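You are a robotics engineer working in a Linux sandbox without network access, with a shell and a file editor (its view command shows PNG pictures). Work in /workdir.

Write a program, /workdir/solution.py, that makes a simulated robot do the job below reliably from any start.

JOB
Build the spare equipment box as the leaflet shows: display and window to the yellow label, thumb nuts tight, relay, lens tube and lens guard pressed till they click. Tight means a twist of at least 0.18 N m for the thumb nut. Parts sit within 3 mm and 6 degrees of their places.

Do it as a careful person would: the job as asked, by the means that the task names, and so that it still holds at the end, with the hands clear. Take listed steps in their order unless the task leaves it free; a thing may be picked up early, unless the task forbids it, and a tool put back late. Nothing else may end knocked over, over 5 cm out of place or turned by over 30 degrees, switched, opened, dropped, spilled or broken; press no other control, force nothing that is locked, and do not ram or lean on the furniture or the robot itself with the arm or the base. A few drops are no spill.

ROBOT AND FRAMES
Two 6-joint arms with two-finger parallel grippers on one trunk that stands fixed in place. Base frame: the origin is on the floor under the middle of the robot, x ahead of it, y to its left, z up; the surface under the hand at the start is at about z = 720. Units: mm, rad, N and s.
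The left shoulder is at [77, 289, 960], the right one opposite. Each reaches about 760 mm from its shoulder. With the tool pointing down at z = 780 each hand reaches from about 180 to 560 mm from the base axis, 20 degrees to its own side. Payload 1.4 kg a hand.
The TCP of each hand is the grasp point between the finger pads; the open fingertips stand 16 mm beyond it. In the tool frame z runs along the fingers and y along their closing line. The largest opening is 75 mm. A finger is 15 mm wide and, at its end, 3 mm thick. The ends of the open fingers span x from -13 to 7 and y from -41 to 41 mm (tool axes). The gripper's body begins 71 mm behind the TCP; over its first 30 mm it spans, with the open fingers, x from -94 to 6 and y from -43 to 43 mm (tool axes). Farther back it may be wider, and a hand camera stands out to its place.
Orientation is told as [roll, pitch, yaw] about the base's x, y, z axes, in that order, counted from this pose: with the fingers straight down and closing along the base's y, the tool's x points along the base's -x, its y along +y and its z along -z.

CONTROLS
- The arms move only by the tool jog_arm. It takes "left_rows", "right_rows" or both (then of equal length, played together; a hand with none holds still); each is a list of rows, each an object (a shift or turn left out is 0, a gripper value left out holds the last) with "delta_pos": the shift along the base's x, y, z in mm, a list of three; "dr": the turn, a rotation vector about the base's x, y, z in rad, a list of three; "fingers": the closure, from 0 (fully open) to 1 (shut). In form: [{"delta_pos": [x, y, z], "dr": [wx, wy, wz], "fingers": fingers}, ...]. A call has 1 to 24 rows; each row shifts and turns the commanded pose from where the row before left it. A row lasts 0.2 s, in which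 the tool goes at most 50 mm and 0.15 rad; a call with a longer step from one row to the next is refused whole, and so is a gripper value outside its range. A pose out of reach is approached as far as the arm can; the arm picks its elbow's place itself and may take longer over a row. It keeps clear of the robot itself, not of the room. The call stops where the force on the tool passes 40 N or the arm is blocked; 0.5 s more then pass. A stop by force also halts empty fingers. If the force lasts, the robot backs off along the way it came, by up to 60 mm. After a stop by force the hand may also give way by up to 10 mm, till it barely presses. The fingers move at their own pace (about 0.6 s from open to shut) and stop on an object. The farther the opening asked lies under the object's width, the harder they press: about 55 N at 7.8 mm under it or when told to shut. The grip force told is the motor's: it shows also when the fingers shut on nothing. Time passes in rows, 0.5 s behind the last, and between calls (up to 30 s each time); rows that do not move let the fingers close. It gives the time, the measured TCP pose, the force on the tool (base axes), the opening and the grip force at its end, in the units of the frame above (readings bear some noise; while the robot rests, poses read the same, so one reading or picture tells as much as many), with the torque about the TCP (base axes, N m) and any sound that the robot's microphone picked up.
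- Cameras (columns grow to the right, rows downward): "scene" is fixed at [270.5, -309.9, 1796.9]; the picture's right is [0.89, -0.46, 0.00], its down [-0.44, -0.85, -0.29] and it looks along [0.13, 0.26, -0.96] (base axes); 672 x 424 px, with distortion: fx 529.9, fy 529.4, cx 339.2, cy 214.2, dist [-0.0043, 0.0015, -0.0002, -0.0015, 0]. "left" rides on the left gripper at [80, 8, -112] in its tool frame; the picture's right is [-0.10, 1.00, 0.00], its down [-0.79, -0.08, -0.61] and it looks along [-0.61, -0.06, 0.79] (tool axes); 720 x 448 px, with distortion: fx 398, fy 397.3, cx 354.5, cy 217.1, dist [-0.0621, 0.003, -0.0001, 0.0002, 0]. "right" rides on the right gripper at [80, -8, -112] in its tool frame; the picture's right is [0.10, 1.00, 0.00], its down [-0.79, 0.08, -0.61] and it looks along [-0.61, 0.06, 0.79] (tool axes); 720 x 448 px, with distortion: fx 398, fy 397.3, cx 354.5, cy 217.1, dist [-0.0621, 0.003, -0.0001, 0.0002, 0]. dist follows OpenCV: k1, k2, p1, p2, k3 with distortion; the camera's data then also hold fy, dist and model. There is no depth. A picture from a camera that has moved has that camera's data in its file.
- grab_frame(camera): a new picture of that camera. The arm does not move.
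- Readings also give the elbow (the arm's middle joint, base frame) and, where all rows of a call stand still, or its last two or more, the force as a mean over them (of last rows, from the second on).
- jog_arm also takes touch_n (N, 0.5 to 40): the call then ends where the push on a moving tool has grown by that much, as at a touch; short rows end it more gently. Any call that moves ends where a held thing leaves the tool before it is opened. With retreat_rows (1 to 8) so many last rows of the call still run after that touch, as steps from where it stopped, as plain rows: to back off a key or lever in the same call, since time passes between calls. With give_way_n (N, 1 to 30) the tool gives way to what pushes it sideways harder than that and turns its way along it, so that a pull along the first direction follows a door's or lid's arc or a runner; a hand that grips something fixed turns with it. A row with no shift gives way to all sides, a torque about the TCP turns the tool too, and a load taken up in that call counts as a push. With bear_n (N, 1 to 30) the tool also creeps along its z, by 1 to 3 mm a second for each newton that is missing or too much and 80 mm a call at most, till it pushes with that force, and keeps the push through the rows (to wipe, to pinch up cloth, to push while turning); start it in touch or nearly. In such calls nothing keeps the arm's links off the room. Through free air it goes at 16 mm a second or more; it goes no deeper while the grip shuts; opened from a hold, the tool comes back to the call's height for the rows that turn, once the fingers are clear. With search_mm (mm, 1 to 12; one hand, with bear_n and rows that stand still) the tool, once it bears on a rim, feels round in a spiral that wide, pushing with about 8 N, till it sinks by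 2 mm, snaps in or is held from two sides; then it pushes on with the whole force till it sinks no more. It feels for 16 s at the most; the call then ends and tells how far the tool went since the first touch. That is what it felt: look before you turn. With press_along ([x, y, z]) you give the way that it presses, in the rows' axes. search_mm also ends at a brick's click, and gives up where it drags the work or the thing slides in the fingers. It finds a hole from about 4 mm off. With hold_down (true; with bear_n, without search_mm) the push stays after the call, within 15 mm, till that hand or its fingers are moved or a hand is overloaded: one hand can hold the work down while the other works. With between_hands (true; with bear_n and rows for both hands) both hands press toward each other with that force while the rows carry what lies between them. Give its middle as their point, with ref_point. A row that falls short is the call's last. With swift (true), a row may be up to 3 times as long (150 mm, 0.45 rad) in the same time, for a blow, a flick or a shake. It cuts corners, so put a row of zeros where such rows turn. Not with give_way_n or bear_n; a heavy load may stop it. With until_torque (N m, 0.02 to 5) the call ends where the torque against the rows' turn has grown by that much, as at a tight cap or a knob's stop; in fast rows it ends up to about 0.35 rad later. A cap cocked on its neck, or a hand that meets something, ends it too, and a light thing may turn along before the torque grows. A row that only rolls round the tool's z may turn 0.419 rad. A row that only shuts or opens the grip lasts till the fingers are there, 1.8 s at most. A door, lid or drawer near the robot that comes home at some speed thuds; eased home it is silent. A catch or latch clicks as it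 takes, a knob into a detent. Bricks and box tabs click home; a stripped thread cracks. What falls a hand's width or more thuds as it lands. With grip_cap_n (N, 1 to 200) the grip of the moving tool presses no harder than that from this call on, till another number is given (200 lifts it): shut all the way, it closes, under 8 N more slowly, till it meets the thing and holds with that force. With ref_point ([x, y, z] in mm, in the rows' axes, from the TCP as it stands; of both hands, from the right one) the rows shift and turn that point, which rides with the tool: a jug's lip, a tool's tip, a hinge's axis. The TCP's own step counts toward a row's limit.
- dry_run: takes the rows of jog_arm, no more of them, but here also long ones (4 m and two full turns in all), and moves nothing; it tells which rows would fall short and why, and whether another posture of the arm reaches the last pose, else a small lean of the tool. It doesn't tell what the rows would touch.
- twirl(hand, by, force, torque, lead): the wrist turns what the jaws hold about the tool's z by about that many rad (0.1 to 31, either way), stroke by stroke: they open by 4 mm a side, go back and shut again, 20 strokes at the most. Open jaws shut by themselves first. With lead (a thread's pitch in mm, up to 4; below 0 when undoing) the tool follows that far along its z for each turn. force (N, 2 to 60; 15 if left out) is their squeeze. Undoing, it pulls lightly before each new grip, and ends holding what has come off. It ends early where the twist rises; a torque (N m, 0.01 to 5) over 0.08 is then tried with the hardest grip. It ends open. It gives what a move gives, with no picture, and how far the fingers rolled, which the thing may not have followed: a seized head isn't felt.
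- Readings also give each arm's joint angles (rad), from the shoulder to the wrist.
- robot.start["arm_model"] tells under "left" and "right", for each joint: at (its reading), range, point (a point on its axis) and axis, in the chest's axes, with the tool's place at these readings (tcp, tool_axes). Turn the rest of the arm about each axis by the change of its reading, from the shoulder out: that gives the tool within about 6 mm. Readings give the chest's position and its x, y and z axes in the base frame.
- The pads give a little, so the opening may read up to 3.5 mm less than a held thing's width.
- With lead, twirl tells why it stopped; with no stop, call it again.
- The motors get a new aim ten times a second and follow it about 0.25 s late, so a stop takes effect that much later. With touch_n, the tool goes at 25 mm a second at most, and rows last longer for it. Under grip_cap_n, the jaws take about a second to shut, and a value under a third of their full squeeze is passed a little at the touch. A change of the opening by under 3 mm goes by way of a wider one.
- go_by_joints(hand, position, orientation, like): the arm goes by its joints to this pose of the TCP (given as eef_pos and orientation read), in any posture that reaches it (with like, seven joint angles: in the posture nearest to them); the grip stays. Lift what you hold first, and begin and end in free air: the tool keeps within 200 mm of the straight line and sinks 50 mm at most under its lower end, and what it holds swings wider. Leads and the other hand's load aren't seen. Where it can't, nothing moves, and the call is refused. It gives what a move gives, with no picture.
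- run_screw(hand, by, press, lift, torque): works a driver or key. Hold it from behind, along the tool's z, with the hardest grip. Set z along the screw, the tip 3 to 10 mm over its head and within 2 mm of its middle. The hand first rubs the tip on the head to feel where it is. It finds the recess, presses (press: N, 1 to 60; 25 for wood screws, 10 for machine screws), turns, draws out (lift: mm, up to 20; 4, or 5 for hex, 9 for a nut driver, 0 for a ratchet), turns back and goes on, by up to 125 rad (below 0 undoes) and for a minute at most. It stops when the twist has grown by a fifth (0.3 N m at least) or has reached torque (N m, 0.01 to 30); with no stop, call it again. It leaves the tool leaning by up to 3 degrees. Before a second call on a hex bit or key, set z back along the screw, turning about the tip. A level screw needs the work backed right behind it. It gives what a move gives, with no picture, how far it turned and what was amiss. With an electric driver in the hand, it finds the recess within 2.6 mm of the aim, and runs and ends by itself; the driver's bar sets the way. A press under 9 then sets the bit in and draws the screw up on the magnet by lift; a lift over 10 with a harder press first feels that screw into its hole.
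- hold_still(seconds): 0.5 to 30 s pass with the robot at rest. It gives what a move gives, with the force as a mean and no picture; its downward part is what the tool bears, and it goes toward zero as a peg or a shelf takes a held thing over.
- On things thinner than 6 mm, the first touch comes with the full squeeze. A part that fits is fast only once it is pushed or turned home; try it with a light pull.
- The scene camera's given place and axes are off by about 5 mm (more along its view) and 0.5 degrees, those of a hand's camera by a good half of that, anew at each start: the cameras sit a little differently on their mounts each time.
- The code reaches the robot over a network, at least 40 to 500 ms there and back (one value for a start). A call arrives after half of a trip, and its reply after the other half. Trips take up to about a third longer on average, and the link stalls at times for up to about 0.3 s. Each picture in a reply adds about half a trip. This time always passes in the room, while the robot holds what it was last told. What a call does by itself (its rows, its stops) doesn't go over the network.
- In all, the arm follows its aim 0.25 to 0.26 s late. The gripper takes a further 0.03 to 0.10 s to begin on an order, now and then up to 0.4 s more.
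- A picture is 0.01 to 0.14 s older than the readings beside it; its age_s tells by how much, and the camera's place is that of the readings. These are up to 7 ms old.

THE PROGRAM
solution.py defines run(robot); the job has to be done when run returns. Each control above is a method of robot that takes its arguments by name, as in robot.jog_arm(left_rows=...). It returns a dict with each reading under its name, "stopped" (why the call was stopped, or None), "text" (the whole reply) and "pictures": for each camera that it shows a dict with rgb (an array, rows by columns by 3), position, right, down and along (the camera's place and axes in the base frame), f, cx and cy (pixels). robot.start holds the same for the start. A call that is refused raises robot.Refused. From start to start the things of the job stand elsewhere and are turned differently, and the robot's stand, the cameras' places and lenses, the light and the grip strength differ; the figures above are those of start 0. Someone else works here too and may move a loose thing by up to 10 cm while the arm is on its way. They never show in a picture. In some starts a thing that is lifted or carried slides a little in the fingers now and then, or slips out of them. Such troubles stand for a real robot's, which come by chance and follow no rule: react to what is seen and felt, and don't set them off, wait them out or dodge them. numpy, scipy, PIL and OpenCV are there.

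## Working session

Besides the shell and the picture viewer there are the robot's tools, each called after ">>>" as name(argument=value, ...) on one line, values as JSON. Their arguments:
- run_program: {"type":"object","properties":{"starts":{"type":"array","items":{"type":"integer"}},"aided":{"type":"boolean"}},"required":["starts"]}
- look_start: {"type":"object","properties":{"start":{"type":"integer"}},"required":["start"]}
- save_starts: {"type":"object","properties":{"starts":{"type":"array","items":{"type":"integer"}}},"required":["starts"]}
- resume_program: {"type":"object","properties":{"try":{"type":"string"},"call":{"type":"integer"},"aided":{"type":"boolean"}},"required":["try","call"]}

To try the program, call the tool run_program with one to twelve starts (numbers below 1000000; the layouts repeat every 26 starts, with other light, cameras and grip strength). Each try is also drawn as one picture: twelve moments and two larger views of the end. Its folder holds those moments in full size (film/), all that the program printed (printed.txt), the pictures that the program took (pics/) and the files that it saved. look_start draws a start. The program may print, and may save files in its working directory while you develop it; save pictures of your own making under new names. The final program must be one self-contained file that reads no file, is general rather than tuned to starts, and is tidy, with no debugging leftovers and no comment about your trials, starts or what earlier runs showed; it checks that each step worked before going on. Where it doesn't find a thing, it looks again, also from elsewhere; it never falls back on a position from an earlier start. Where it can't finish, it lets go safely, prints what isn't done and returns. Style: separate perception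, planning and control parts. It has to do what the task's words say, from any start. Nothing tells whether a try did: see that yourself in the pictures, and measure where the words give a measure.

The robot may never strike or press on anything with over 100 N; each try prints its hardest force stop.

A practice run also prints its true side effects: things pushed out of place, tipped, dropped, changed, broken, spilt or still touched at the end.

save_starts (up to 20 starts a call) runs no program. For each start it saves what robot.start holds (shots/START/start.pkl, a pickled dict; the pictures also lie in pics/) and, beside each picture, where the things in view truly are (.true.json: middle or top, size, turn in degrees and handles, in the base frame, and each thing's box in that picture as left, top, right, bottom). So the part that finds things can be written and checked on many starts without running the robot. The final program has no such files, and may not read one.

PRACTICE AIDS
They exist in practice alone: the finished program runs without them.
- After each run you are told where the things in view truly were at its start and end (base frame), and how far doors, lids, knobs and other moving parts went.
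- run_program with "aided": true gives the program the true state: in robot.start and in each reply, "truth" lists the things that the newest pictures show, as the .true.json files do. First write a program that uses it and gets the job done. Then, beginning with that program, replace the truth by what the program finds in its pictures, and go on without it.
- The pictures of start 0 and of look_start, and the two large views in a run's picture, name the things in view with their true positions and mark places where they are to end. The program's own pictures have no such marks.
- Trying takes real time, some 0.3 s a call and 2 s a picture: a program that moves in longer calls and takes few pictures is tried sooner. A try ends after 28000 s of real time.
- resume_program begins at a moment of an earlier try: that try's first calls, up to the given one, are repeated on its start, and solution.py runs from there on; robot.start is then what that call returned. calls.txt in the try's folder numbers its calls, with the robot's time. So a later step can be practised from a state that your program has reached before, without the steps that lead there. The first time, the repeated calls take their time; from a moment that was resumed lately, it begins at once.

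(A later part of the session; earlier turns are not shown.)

>>> run_program(starts=[81,85,87,65,71,77,66,67,68,69,70], aided=true)

```text
start 81: the program ran to its end; ended at 989 s after 399 calls; force stops 0; side effects: none; picture: runs/032_start81/film.png
truly, at the start (base frame, mm): stud bracket middle [616.0, -40.0, 771.0], turned 175.0 degrees; damper middle [421.0, 238.0, 727.0], turned -160.0 degrees; spacer sleeve middle [470.0, 228.0, 743.0], turned -67.0 degrees; damper middle [467.0, 345.0, 727.0], turned -25.0 degrees; spacer sleeve middle [644.0, 46.0, 743.0], turned 24.0 degrees; damper middle [474.0, 73.0, 727.0], turned 108.0 degrees; spacer sleeve middle [632.0, 128.0, 743.0], turned 47.0 degrees; damper middle [522.0, 102.0, 727.0], turned -115.0 degrees; spacer sleeve middle [358.0, 147.0, 743.0], turned 145.0 degrees; carrier plate middle [694.0, 234.0, 727.0], turned -96.0 degrees; spare gauge middle [551.0, -169.0, 741.0], turned -16.0 degrees; backup cell middle [337.0, 44.0, 737.0], turned -61.0 degrees; drier cartridge middle [581.0, 49.0, 737.0], turned 37.0 degrees; hood middle [669.0, -210.0, 755.0], turned -93.0 degrees; thumb nut middle [309.0, -236.0, 727.0], turned -17.0 degrees; thumb nut middle [463.0, -336.0, 727.0], turned -99.0 degrees
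truly, at the end (base frame, mm): stud bracket middle [616.0, -40.0, 771.0], turned 175.0 degrees; damper middle [464.0, 134.0, 727.0], turned -174.0 degrees; spacer sleeve middle [470.0, 228.0, 743.0], turned -67.0 degrees; damper middle [467.0, 345.0, 727.0], turned -25.0 degrees; spacer sleeve middle [644.0, 46.0, 743.0], turned 24.0 degrees; damper middle [474.0, 73.0, 727.0], turned 108.0 degrees; spacer sleeve middle [632.0, 128.0, 743.0], turned 47.0 degrees; damper middle [522.0, 102.0, 727.0], turned -115.0 degrees; spacer sleeve middle [358.0, 146.0, 743.0], turned 144.0 degrees; carrier plate middle [444.0, -214.0, 727.0], turned -143.0 degrees; spare gauge middle [313.0, -67.0, 741.0], turned 42.0 degrees; backup cell middle [338.0, 15.0, 737.0], turned -87.0 degrees; drier cartridge middle [580.0, 49.0, 737.0], turned 37.0 degrees; hood middle [638.0, -193.0, 755.0], turned -103.0 degrees; thumb nut middle [303.0, -164.0, 727.0], turned -1.0 degrees; thumb nut middle [463.0, -336.0, 727.0], turned -99.0 degrees
calls 399 cpu 302 rss 257 ['nut', 'guard', 'damper', 'drier', 'tube', 'sleeve', 'cell', 'gauge', 'hood', 'plate']

start 85: the program ran to its end; ended at 830 s after 391 calls; force stops 0; side effects: none; picture: runs/032_start85/film.png
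truly, at the start (base frame, mm): stud bracket middle [632.0, -81.0, 771.0], turned -89.0 degrees; damper middle [572.0, 233.0, 727.0], turned 85.0 degrees; spacer sleeve middle [383.0, -29.0, 743.0], turned 67.0 degrees; damper middle [509.0, 109.0, 727.0], turned -170.0 degrees; spacer sleeve middle [519.0, 290.0, 743.0], turned -80.0 degrees; damper middle [383.0, 137.0, 727.0], turned -121.0 degrees; spacer sleeve middle [482.0, -64.0, 743.0], turned 105.0 degrees; damper middle [658.0, 71.0, 727.0], turned 103.0 degrees; spacer sleeve middle [397.0, 63.0, 743.0], turned 105.0 degrees; carrier plate middle [718.0, 197.0, 727.0], turned 171.0 degrees; spare gauge middle [575.0, -299.0, 741.0], turned -143.0 degrees; backup cell middle [530.0, -143.0, 737.0], turned -157.0 degrees; drier cartridge middle [720.0, -114.0, 737.0], turned -73.0 degrees; hood middle [724.0, -440.0, 755.0], turned -51.0 degrees; thumb nut middle [443.0, -188.0, 727.0], turned 31.0 degrees; thumb nut middle [484.0, -239.0, 727.0], turned 118.0 degrees
truly, at the end (base frame, mm): stud bracket middle [632.0, -81.0, 771.0], turned -89.0 degrees; damper middle [572.0, 233.0, 727.0], turned 85.0 degrees; spacer sleeve middle [383.0, -29.0, 743.0], turned 67.0 degrees; damper middle [509.0, 109.0, 727.0], turned -170.0 degrees; spacer sleeve middle [519.0, 290.0, 743.0], turned -80.0 degrees; damper middle [403.0, 117.0, 727.0], turned -123.0 degrees; spacer sleeve middle [482.0, -64.0, 743.0], turned 105.0 degrees; damper middle [658.0, 71.0, 727.0], turned 103.0 degrees; spacer sleeve middle [398.0, 64.0, 743.0], turned 105.0 degrees; carrier plate middle [718.0, 197.0, 727.0], turned 171.0 degrees; spare gauge middle [411.0, -295.0, 741.0], turned -178.0 degrees; backup cell middle [340.0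, 17.0, 737.0], turned -124.0 degrees; drier cartridge middle [720.0, -114.0, 737.0], turned -73.0 degrees; hood middle [397.0, -594.0, 755.0], turned -41.0 degrees; thumb nut middle [445.0, -187.0, 727.0], turned 38.0 degrees; thumb nut middle [484.0, -239.0, 727.0], turned 118.0 degrees
calls 391 cpu 281 rss 250 ['far guard:the guard is not where it was', 'far drier:the drier is out of reach', 'nut', 'sleeve', 'damper', 'cell', 'drier', 'drop:the relay is not where it was', 'relay', 'gauge', 'guard:the guard is out of reach', 'hood', 'tube:the tube is out of reach']

start 87: the program ran to its end; ended at 2013 s after 934 calls; force stops 1, the hardest at 46 N; side effects: none; picture: runs/032_start87/film.png
truly, at the start (base frame, mm): stud bracket middle [562.0, -135.0, 771.0], turned -88.0 degrees; damper middle [471.0, -77.0, 727.0], turned 51.0 degrees; spacer sleeve middle [789.0, 160.0, 743.0], turned 22.0 degrees; damper middle [523.0, 58.0, 727.0], turned 17.0 degrees; spacer sleeve middle [322.0, 46.0, 743.0], turned -54.0 degrees; damper middle [411.0, -68.0, 727.0], turned 21.0 degrees; spacer sleeve middle [447.0, 121.0, 743.0], turned -13.0 degrees; damper middle [478.0, -15.0, 727.0], turned -98.0 degrees; spacer sleeve middle [502.0, 96.0, 743.0], turned -60.0 degrees; carrier plate middle [678.0, 71.0, 727.0], turned -58.0 degrees; spare gauge middle [604.0, -312.0, 741.0], turned 105.0 degrees; backup cell middle [689.0, -54.0, 737.0], turned 45.0 degrees; drier cartridge middle [368.0, 116.0, 737.0], turned -121.0 degrees; hood middle [377.0, -197.0, 755.0], turned 103.0 degrees; thumb nut middle [666.0, -159.0, 727.0], turned -120.0 degrees; thumb nut middle [421.0, -502.0, 727.0], turned 58.0 degrees
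truly, at the end (base frame, mm): stud bracket middle [562.0, -135.0, 771.0], turned -88.0 degrees; damper middle [471.0, -77.0, 727.0], turned 51.0 degrees; spacer sleeve middle [789.0, 160.0, 743.0], turned 22.0 degrees; damper middle [523.0, 58.0, 727.0], turned 17.0 degrees; spacer sleeve middle [346.0, 38.0, 743.0], turned -55.0 degrees; spacer sleeve middle [447.0, 121.0, 743.0], turned -13.0 degrees; damper middle [478.0, -15.0, 727.0], turned -98.0 degrees; spacer sleeve middle [502.0, 96.0, 743.0], turned -60.0 degrees; carrier plate middle [666.0, 7.0, 727.0], turned -63.0 degrees; spare gauge middle [434.0, -345.0, 741.0], turned 107.0 degrees; backup cell middle [507.0, -309.0, 727.0], turned 179.0 degrees; drier cartridge middle [363.0, 146.0, 737.0], turned 63.0 degrees; hood middle [392.0, -193.0, 755.0], turned 103.0 degrees; thumb nut middle [421.0, -502.0, 727.0], turned 58.0 degrees; thumb nut middle [479.0, -532.0, 727.0], turned 139.0 degrees; lens tube middle [426.0, -6.0, 732.0], turned 30.0 degrees
calls 934 cpu 591 rss 251 ['far sleeve:the sleeve is out of reach', 'hood', 'guard', 'plate', 'drier', 'relay:the relay is out of reach', 'damper', 'nut', 'gauge', 'sleeve', 'tube', 'cell:the right hand did not get to its place: stopped in row 6 (right hand): the force on the tool passed its limit at 46 N (the readings are from after the stop); the commanded pose is now the measured one']

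start 65: the program ran to its end; ended at 1057 s after 440 calls; force stops 0; side effects: none; picture: runs/032_start65/film.png
truly, at the start (base frame, mm): stud bracket middle [556.0, -75.0, 771.0], turned -85.0 degrees; damper middle [347.0, 263.0, 727.0], turned -51.0 degrees; spacer sleeve middle [361.0, 140.0, 743.0], turned 67.0 degrees; damper middle [378.0, 14.0, 727.0], turned 3.0 degrees; spacer sleeve middle [714.0, 28.0, 743.0], turned -10.0 degrees; damper middle [595.0, 70.0, 727.0], turned 110.0 degrees; spacer sleeve middle [732.0, 77.0, 743.0], turned -10.0 degrees; damper middle [483.0, 128.0, 727.0], turned 159.0 degrees; spacer sleeve middle [449.0, -40.0, 743.0], turned -88.0 degrees; carrier plate middle [632.0, 179.0, 727.0], turned -96.0 degrees; spare gauge middle [726.0, -78.0, 741.0], turned -120.0 degrees; backup cell middle [370.0, -112.0, 737.0], turned -59.0 degrees; drier cartridge middle [461.0, -212.0, 737.0], turned 49.0 degrees; hood middle [561.0, -281.0, 755.0], turned -82.0 degrees; thumb nut middle [287.0, -325.0, 727.0], turned -58.0 degrees; thumb nut middle [425.0, -458.0, 727.0], turned -23.0 degrees
truly, at the end (base frame, mm): stud bracket middle [556.0, -75.0, 771.0], turned -85.0 degrees; damper middle [347.0, 263.0, 727.0], turned -51.0 degrees; spacer sleeve middle [361.0, 140.0, 743.0], turned 67.0 degrees; damper middle [378.0, 14.0, 727.0], turned 3.0 degrees; spacer sleeve middle [436.0, 50.0, 743.0], turned -7.0 degrees; damper middle [595.0, 70.0, 727.0], turned 110.0 degrees; damper middle [483.0, 128.0, 727.0], turned 159.0 degrees; spacer sleeve middle [449.0, -40.0, 743.0], turned -88.0 degrees; carrier plate middle [632.0, 179.0, 727.0], turned -96.0 degrees; spare gauge middle [726.0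, -78.0, 741.0], turned -120.0 degrees; backup cell middle [371.0, -111.0, 737.0], turned -59.0 degrees; drier cartridge middle [461.0, -212.0, 737.0], turned 49.0 degrees; hood middle [561.0, -281.0, 755.0], turned -82.0 degrees; thumb nut middle [287.0, -325.0, 727.0], turned -58.0 degrees; thumb nut middle [425.0, -458.0, 727.0], turned -23.0 degrees; thumb nut middle [573.0, -398.0, 727.0], turned 101.0 degrees
calls 440 cpu 302 rss 250 ['cell', 'relay:still not upright']

start 71: the program ran to its end; ended at 1049 s after 473 calls; force stops 0; side effects: none; picture: runs/032_start71/film.png
truly, at the start (base frame, mm): stud bracket middle [580.0, -69.0, 771.0], turned 90.0 degrees; damper middle [457.0, 208.0, 727.0], turned 114.0 degrees; spacer sleeve middle [601.0, -216.0, 743.0], turned -14.0 degrees; damper middle [504.0, 229.0, 727.0], turned 40.0 degrees; spacer sleeve middle [436.0, -3.0, 743.0], turned 146.0 degrees; damper middle [588.0, 195.0, 727.0], turned -53.0 degrees; spacer sleeve middle [538.0, -194.0, 743.0], turned -104.0 degrees; damper middle [737.0, -162.0, 727.0], turned 172.0 degrees; spacer sleeve middle [378.0, 81.0, 743.0], turned 126.0 degrees; carrier plate middle [678.0, 134.0, 727.0], turned -97.0 degrees; spare gauge middle [421.0, -124.0, 741.0], turned -102.0 degrees; backup cell middle [472.0, 137.0, 737.0], turned -60.0 degrees; drier cartridge middle [494.0, -133.0, 737.0], turned 149.0 degrees; hood middle [591.0, -387.0, 755.0], turned 82.0 degrees; thumb nut middle [405.0, -241.0, 727.0], turned 60.0 degrees; thumb nut middle [256.0, -282.0, 727.0], turned 167.0 degrees
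truly, at the end (base frame, mm): stud bracket middle [583.0, -67.0, 771.0], turned 92.0 degrees; damper middle [458.0, 153.0, 727.0], turned 106.0 degrees; spacer sleeve middle [601.0, -216.0, 743.0], turned -14.0 degrees; damper middle [504.0, 229.0, 727.0], turned 40.0 degrees; spacer sleeve middle [436.0, -3.0, 743.0], turned 146.0 degrees; damper middle [588.0, 195.0, 727.0], turned -53.0 degrees; spacer sleeve middle [538.0, -194.0, 743.0], turned -104.0 degrees; damper middle [510.0, -260.0, 727.0], turned 136.0 degrees; spacer sleeve middle [378.0, 81.0, 743.0], turned 102.0 degrees; carrier plate middle [588.0, -68.0, 770.0], turned -114.0 degrees; spare gauge middle [421.0, -124.0, 741.0], turned -102.0 degrees; backup cell middle [473.0, 137.0, 737.0], turned -60.0 degrees; drier cartridge middle [496.0, -136.0, 737.0], turned 144.0 degrees; hood middle [610.0, -384.0, 755.0], turned 82.0 degrees; thumb nut middle [405.0, -241.0, 727.0], turned 60.0 degrees; thumb nut middle [256.0, -282.0, 727.0], turned 167.0 degrees
calls 473 cpu 331 rss 252 ['far relay:the relay is out of reach', 'hood', 'plate:lost', 'sleeve', 'drier', 'damper', 'cell:the bracket is not to be found']

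start 77: the program ran to its end; ended at 804 s after 352 calls; force stops 0; side effects: none; picture: runs/032_start77/film.png
truly, at the start (base frame, mm): stud bracket middle [519.0, 12.0, 771.0], turned 91.0 degrees; damper middle [294.0, 110.0, 727.0], turned -154.0 degrees; spacer sleeve middle [753.0, 295.0, 743.0], turned 145.0 degrees; damper middle [434.0, 60.0, 727.0], turned 104.0 degrees; spacer sleeve middle [644.0, 138.0, 743.0], turned 22.0 degrees; damper middle [499.0, 143.0, 727.0], turned 157.0 degrees; spacer sleeve middle [421.0, -51.0, 743.0], turned -104.0 degrees; damper middle [407.0, 133.0, 727.0], turned -25.0 degrees; spacer sleeve middle [410.0, 295.0, 743.0], turned 150.0 degrees; carrier plate middle [638.0, 248.0, 727.0], turned -96.0 degrees; spare gauge middle [363.0, -229.0, 741.0], turned -75.0 degrees; backup cell middle [472.0, 288.0, 737.0], turned -175.0 degrees; drier cartridge middle [723.0, -51.0, 737.0], turned 87.0 degrees; hood middle [585.0, -226.0, 755.0], turned -91.0 degrees; thumb nut middle [466.0, -136.0, 727.0], turned -133.0 degrees; thumb nut middle [332.0, -42.0, 727.0], turned -60.0 degrees
truly, at the end (base frame, mm): stud bracket middle [519.0, 12.0, 771.0], turned 91.0 degrees; damper middle [294.0, 110.0, 727.0], turned -154.0 degrees; spacer sleeve middle [470.0, 353.0, 743.0], turned 154.0 degrees; damper middle [434.0, 60.0, 727.0], turned 104.0 degrees; spacer sleeve middle [644.0, 138.0, 743.0], turned 22.0 degrees; damper middle [499.0, 143.0, 727.0], turned 157.0 degrees; spacer sleeve middle [421.0, -51.0, 743.0], turned -104.0 degrees; damper middle [407.0, 133.0, 727.0], turned -25.0 degrees; spacer sleeve middle [410.0, 295.0, 743.0], turned 150.0 degrees; carrier plate middle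 [339.0, 16.0, 727.0], turned -136.0 degrees; spare gauge middle [453.0, -337.0, 740.0], turned 176.0 degrees; backup cell middle [472.0, 288.0, 737.0], turned -175.0 degrees; drier cartridge middle [471.0, -212.0, 737.0], turned 63.0 degrees; hood middle [585.0, -226.0, 755.0], turned -91.0 degrees; thumb nut middle [466.0, -136.0, 727.0], turned -133.0 degrees; thumb nut middle [328.0, -188.0, 727.0], turned -81.0 degrees
calls 352 cpu 394 rss 250 ['guard', 'gauge:the gauge is not where it was', 'plate']

start 66: the program ran to its end; ended at 1256 s after 432 calls; force stops 0; side effects: none; picture: runs/032_start66/film.png
truly, at the start (base frame, mm): stud bracket middle [530.0, 8.0, 771.0], turned -90.0 degrees; damper middle [415.0, 116.0, 727.0], turned -109.0 degrees; spacer sleeve middle [654.0, 83.0, 743.0], turned 167.0 degrees; damper middle [391.0, 62.0, 727.0], turned 172.0 degrees; spacer sleeve middle [399.0, 157.0, 743.0], turned 55.0 degrees; damper middle [644.0, 24.0, 727.0], turned 107.0 degrees; spacer sleeve middle [411.0, 4.0, 743.0], turned 22.0 degrees; damper middle [359.0, 13.0, 727.0], turned 94.0 degrees; spacer sleeve middle [624.0, 336.0, 743.0], turned -115.0 degrees; carrier plate middle [599.0, 212.0, 727.0], turned 95.0 degrees; spare gauge middle [644.0, -32.0, 741.0], turned 165.0 degrees; backup cell middle [321.0, 195.0, 737.0], turned -18.0 degrees; drier cartridge middle [372.0, 246.0, 737.0], turned -45.0 degrees; hood middle [601.0, -224.0, 755.0], turned -84.0 degrees; thumb nut middle [363.0, -144.0, 727.0], turned 75.0 degrees; thumb nut middle [563.0, -404.0, 727.0], turned 167.0 degrees
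truly, at the end (base frame, mm): stud bracket middle [530.0, 8.0, 771.0], turned -90.0 degrees; damper middle [411.0, 133.0, 727.0], turned -120.0 degrees; spacer sleeve middle [654.0, 83.0, 743.0], turned 167.0 degrees; damper middle [377.0, 75.0, 729.0], turned -143.0 degrees; spacer sleeve middle [399.0, 157.0, 743.0], turned 55.0 degrees; damper middle [409.0, -67.0, 727.0], turned 111.0 degrees; spacer sleeve middle [411.0, 4.0, 743.0], turned 22.0 degrees; damper middle [359.0, 13.0, 727.0], turned 94.0 degrees; spacer sleeve middle [624.0, 336.0, 743.0], turned -115.0 degrees; carrier plate middle [599.0, 212.0, 727.0], turned 95.0 degrees; spare gauge middle [278.0, 113.0, 740.0], turned -40.0 degrees; backup cell middle [321.0, 195.0, 737.0], turned -18.0 degrees; drier cartridge middle [372.0, 246.0, 737.0], turned -45.0 degrees; hood middle [521.0, -248.0, 755.0], turned -80.0 degrees; thumb nut middle [363.0, -144.0, 727.0], turned 75.0 degrees; thumb nut middle [563.0, -404.0, 727.0], turned 167.0 degrees
calls 432 cpu 609 rss 251 ['far gauge:the fingers missed the gauge', 'hood', 'relay', 'gauge:still not upright']

start 67: the program ran to its end; ended at 927 s after 449 calls; force stops 0; side effects: none; picture: runs/032_start67/film.png
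truly, at the start (base frame, mm): stud bracket middle [534.0, -160.0, 771.0], turned -87.0 degrees; damper middle [431.0, 111.0, 727.0], turned 142.0 degrees; spacer sleeve middle [412.0, 34.0, 743.0], turned -132.0 degrees; damper middle [439.0, -35.0, 727.0], turned 92.0 degrees; spacer sleeve middle [348.0, 115.0, 743.0], turned 84.0 degrees; damper middle [472.0, 143.0, 727.0], turned -174.0 degrees; spacer sleeve middle [294.0, -94.0, 743.0], turned 132.0 degrees; damper middle [690.0, -94.0, 727.0], turned -161.0 degrees; spacer sleeve middle [487.0, 69.0, 751.0], turned -99.0 degrees; carrier plate middle [605.0, 58.0, 727.0], turned -127.0 degrees; spare gauge middle [393.0, -270.0, 741.0], turned -153.0 degrees; backup cell middle [468.0, -315.0, 737.0], turned 114.0 degrees; drier cartridge middle [432.0, -133.0, 737.0], turned 23.0 degrees; hood middle [733.0, -469.0, 755.0], turned 18.0 degrees; thumb nut middle [334.0, -556.0, 727.0], turned 152.0 degrees; thumb nut middle [636.0, -241.0, 727.0], turned -136.0 degrees
truly, at the end (base frame, mm): stud bracket middle [534.0, -160.0, 771.0], turned -87.0 degrees; damper middle [431.0, 111.0, 727.0], turned 142.0 degrees; spacer sleeve middle [412.0, 34.0, 743.0], turned -132.0 degrees; damper middle [439.0, -35.0, 727.0], turned 92.0 degrees; damper middle [472.0, 143.0, 727.0], turned -174.0 degrees; damper middle [410.0, -72.0, 727.0], turned -146.0 degrees; spacer sleeve middle [487.0, 69.0, 751.0], turned -99.0 degrees; carrier plate middle [351.0, -200.0, 727.0], turned 154.0 degrees; spare gauge middle [494.0, -344.0, 741.0], turned 174.0 degrees; backup cell middle [448.0, -512.0, 737.0], turned 45.0 degrees; drier cartridge middle [431.0, -134.0, 737.0], turned 23.0 degrees; hood middle [365.0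, -393.0, 755.0], turned -76.0 degrees; thumb nut middle [390.0, -607.0, 727.0], turned 69.0 degrees; thumb nut middle [636.0, -241.0, 727.0], turned -136.0 degrees; thumb nut middle [468.0, -441.0, 727.0], turned 155.0 degrees; thumb nut middle [605.0, -403.0, 727.0], turned -1.0 degrees
calls 449 cpu 303 rss 246 ['cell', 'damper', 'drier', 'relay:the relay is out of reach', 'sleeve', 'hood', 'nut', 'gauge', 'tube', 'guard', 'plate']

start 68: the program ran to its end; ended at 868 s after 398 calls; force stops 0; side effects: none; picture: runs/032_start68/film.png
truly, at the start (base frame, mm): stud bracket middle [560.0, -32.0, 771.0], turned -148.0 degrees; damper middle [430.0, 268.0, 727.0], turned -43.0 degrees; spacer sleeve middle [316.0, 251.0, 743.0], turned -92.0 degrees; damper middle [296.0, 19.0, 727.0], turned -126.0 degrees; spacer sleeve middle [402.0, -43.0, 743.0], turned -172.0 degrees; damper middle [581.0, 361.0, 727.0], turned -73.0 degrees; spacer sleeve middle [541.0, 351.0, 743.0], turned -29.0 degrees; damper middle [437.0, 151.0, 727.0], turned 98.0 degrees; spacer sleeve middle [455.0, 98.0, 743.0], turned 1.0 degrees; carrier plate middle [617.0, 209.0, 727.0], turned 154.0 degrees; spare gauge middle [493.0, -383.0, 741.0], turned 169.0 degrees; backup cell middle [352.0, 37.0, 737.0], turned 101.0 degrees; drier cartridge middle [369.0, -51.0, 737.0], turned 179.0 degrees; hood middle [557.0, -260.0, 755.0], turned 178.0 degrees; thumb nut middle [401.0, -151.0, 727.0], turned -174.0 degrees; thumb nut middle [346.0, -376.0, 727.0], turned 69.0 degrees
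truly, at the end (base frame, mm): stud bracket middle [560.0, -32.0, 771.0], turned -148.0 degrees; damper middle [430.0, 268.0, 727.0], turned -43.0 degrees; spacer sleeve middle [316.0, 251.0, 743.0], turned -92.0 degrees; damper middle [296.0, 19.0, 727.0], turned -126.0 degrees; spacer sleeve middle [402.0, -43.0, 743.0], turned -172.0 degrees; damper middle [581.0, 361.0, 727.0], turned -73.0 degrees; spacer sleeve middle [541.0, 351.0, 743.0], turned -29.0 degrees; damper middle [437.0, 151.0, 727.0], turned 98.0 degrees; spacer sleeve middle [455.0, 98.0, 743.0], turned 1.0 degrees; carrier plate middle [349.0, -178.0, 736.0], turned -157.0 degrees; spare gauge middle [493.0, -383.0, 741.0], turned 169.0 degrees; backup cell middle [352.0, 37.0, 737.0], turned 101.0 degrees; drier cartridge middle [369.0, -51.0, 737.0], turned 179.0 degrees; hood middle [557.0, -260.0, 755.0], turned 178.0 degrees; thumb nut middle [346.0, -376.0, 727.0], turned 69.0 degrees; thumb nut middle [413.0, -387.0, 727.0], turned 31.0 degrees
calls 398 cpu 419 rss 253 ['plate:still not upright']

start 69: the program ran to its end; ended at 1169 s after 506 calls; force stops 0; side effects: none; picture: runs/032_start69/film.png
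truly, at the start (base frame, mm): stud bracket middle [632.0, -134.0, 771.0], turned -75.0 degrees; damper middle [694.0, 188.0, 727.0], turned 96.0 degrees; spacer sleeve middle [394.0, -125.0, 743.0], turned -60.0 degrees; damper middle [439.0, -25.0, 727.0], turned 57.0 degrees; spacer sleeve middle [344.0, 245.0, 743.0], turned -12.0 degrees; damper middle [519.0, -157.0, 727.0], turned 90.0 degrees; spacer sleeve middle [348.0, 50.0, 743.0], turned -139.0 degrees; damper middle [363.0, -219.0, 727.0], turned -19.0 degrees; spacer sleeve middle [522.0, -54.0, 743.0], turned 158.0 degrees; carrier plate middle [656.0, 77.0, 727.0], turned -94.0 degrees; spare gauge middle [408.0, -359.0, 741.0], turned -96.0 degrees; backup cell middle [357.0, -270.0, 737.0], turned 162.0 degrees; drier cartridge middle [536.0, 6.0, 737.0], turned -170.0 degrees; hood middle [575.0, -457.0, 755.0], turned -157.0 degrees; thumb nut middle [495.0, -229.0, 727.0], turned 148.0 degrees; thumb nut middle [336.0, -462.0, 727.0], turned -178.0 degrees
truly, at the end (base frame, mm): stud bracket middle [632.0, -134.0, 771.0], turned -75.0 degrees; damper middle [423.0, 197.0, 727.0], turned 91.0 degrees; spacer sleeve middle [327.0, -140.0, 743.0], turned -56.0 degrees; damper middle [439.0, -25.0, 727.0], turned 57.0 degrees; spacer sleeve middle [352.0, 241.0, 743.0], turned -13.0 degrees; damper middle [519.0, -157.0, 727.0], turned 90.0 degrees; spacer sleeve middle [348.0, 50.0, 743.0], turned -139.0 degrees; damper middle [431.0, -193.0, 727.0], turned -17.0 degrees; spacer sleeve middle [522.0, -54.0, 743.0], turned 158.0 degrees; carrier plate middle [646.0, 64.0, 727.0], turned -97.0 degrees; spare gauge middle [506.0, -318.0, 740.0], turned -2.0 degrees; backup cell middle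 [464.0, -222.0, 737.0], turned 168.0 degrees; drier cartridge middle [536.0, 7.0, 737.0], turned -170.0 degrees; hood middle [575.0, -457.0, 755.0], turned -157.0 degrees; thumb nut middle [278.0, 51.0, 727.0], turned -56.0 degrees; thumb nut middle [433.0, -229.0, 727.0], turned -18.0 degrees
calls 506 cpu 451 rss 255 ['drier', 'guard', 'plate', 'tube', 'relay', 'cell', 'nut', 'sleeve', 'damper', 'gauge:lost']

start 70: the program ran to its end; ended at 922 s after 406 calls; force stops 0; side effects: none; picture: runs/032_start70/film.png
truly, at the start (base frame, mm): stud bracket middle [537.0, 5.0, 771.0], turned -84.0 degrees; damper middle [445.0, 194.0, 727.0], turned 96.0 degrees; spacer sleeve middle [373.0, 322.0, 743.0], turned 149.0 degrees; damper middle [292.0, 352.0, 727.0], turned -105.0 degrees; spacer sleeve middle [629.0, 335.0, 743.0], turned 41.0 degrees; damper middle [331.0, 271.0, 727.0], turned 136.0 degrees; spacer sleeve middle [701.0, 222.0, 743.0], turned 44.0 degrees; damper middle [407.0, -46.0, 727.0], turned 140.0 degrees; spacer sleeve middle [328.0, 14.0, 743.0], turned -133.0 degrees; carrier plate middle [592.0, 203.0, 727.0], turned 82.0 degrees; spare gauge middle [471.0, -193.0, 741.0], turned 87.0 degrees; backup cell middle [413.0, 268.0, 737.0], turned 104.0 degrees; drier cartridge middle [701.0, -24.0, 737.0], turned 67.0 degrees; hood middle [556.0, -341.0, 755.0], turned 87.0 degrees; thumb nut middle [326.0, -250.0, 727.0], turned 13.0 degrees; thumb nut middle [335.0, -63.0, 727.0], turned -130.0 degrees
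truly, at the end (base frame, mm): stud bracket middle [537.0, 5.0, 771.0], turned -84.0 degrees; damper middle [445.0, 194.0, 727.0], turned 96.0 degrees; spacer sleeve middle [373.0, 322.0, 743.0], turned 149.0 degrees; damper middle [373.0, 206.0, 727.0], turned 172.0 degrees; spacer sleeve middle [629.0, 335.0, 743.0], turned 41.0 degrees; damper middle [331.0, 271.0, 727.0], turned 136.0 degrees; spacer sleeve middle [701.0, 222.0, 743.0], turned 44.0 degrees; damper middle [407.0, -46.0, 727.0], turned 140.0 degrees; carrier plate middle [592.0, 203.0, 727.0], turned 82.0 degrees; spare gauge middle [471.0, -193.0, 741.0], turned 87.0 degrees; backup cell middle [413.0, 268.0, 737.0], turned 104.0 degrees; hood middle [635.0, -347.0, 755.0], turned 83.0 degrees; thumb nut middle [266.0, 112.0, 727.0], turned -49.0 degrees; thumb nut middle [424.0, 67.0, 727.0], turned 78.0 degrees; lens tube middle [432.0, 115.0, 732.0], turned 104.0 degrees; relay middle [630.0, -17.0, 735.0], turned -154.0 degrees
calls 406 cpu 264 rss 248 ['nut', 'drop:the hood is not where it was', 'hood', 'guard', 'tube', 'drier', 'damper']
```

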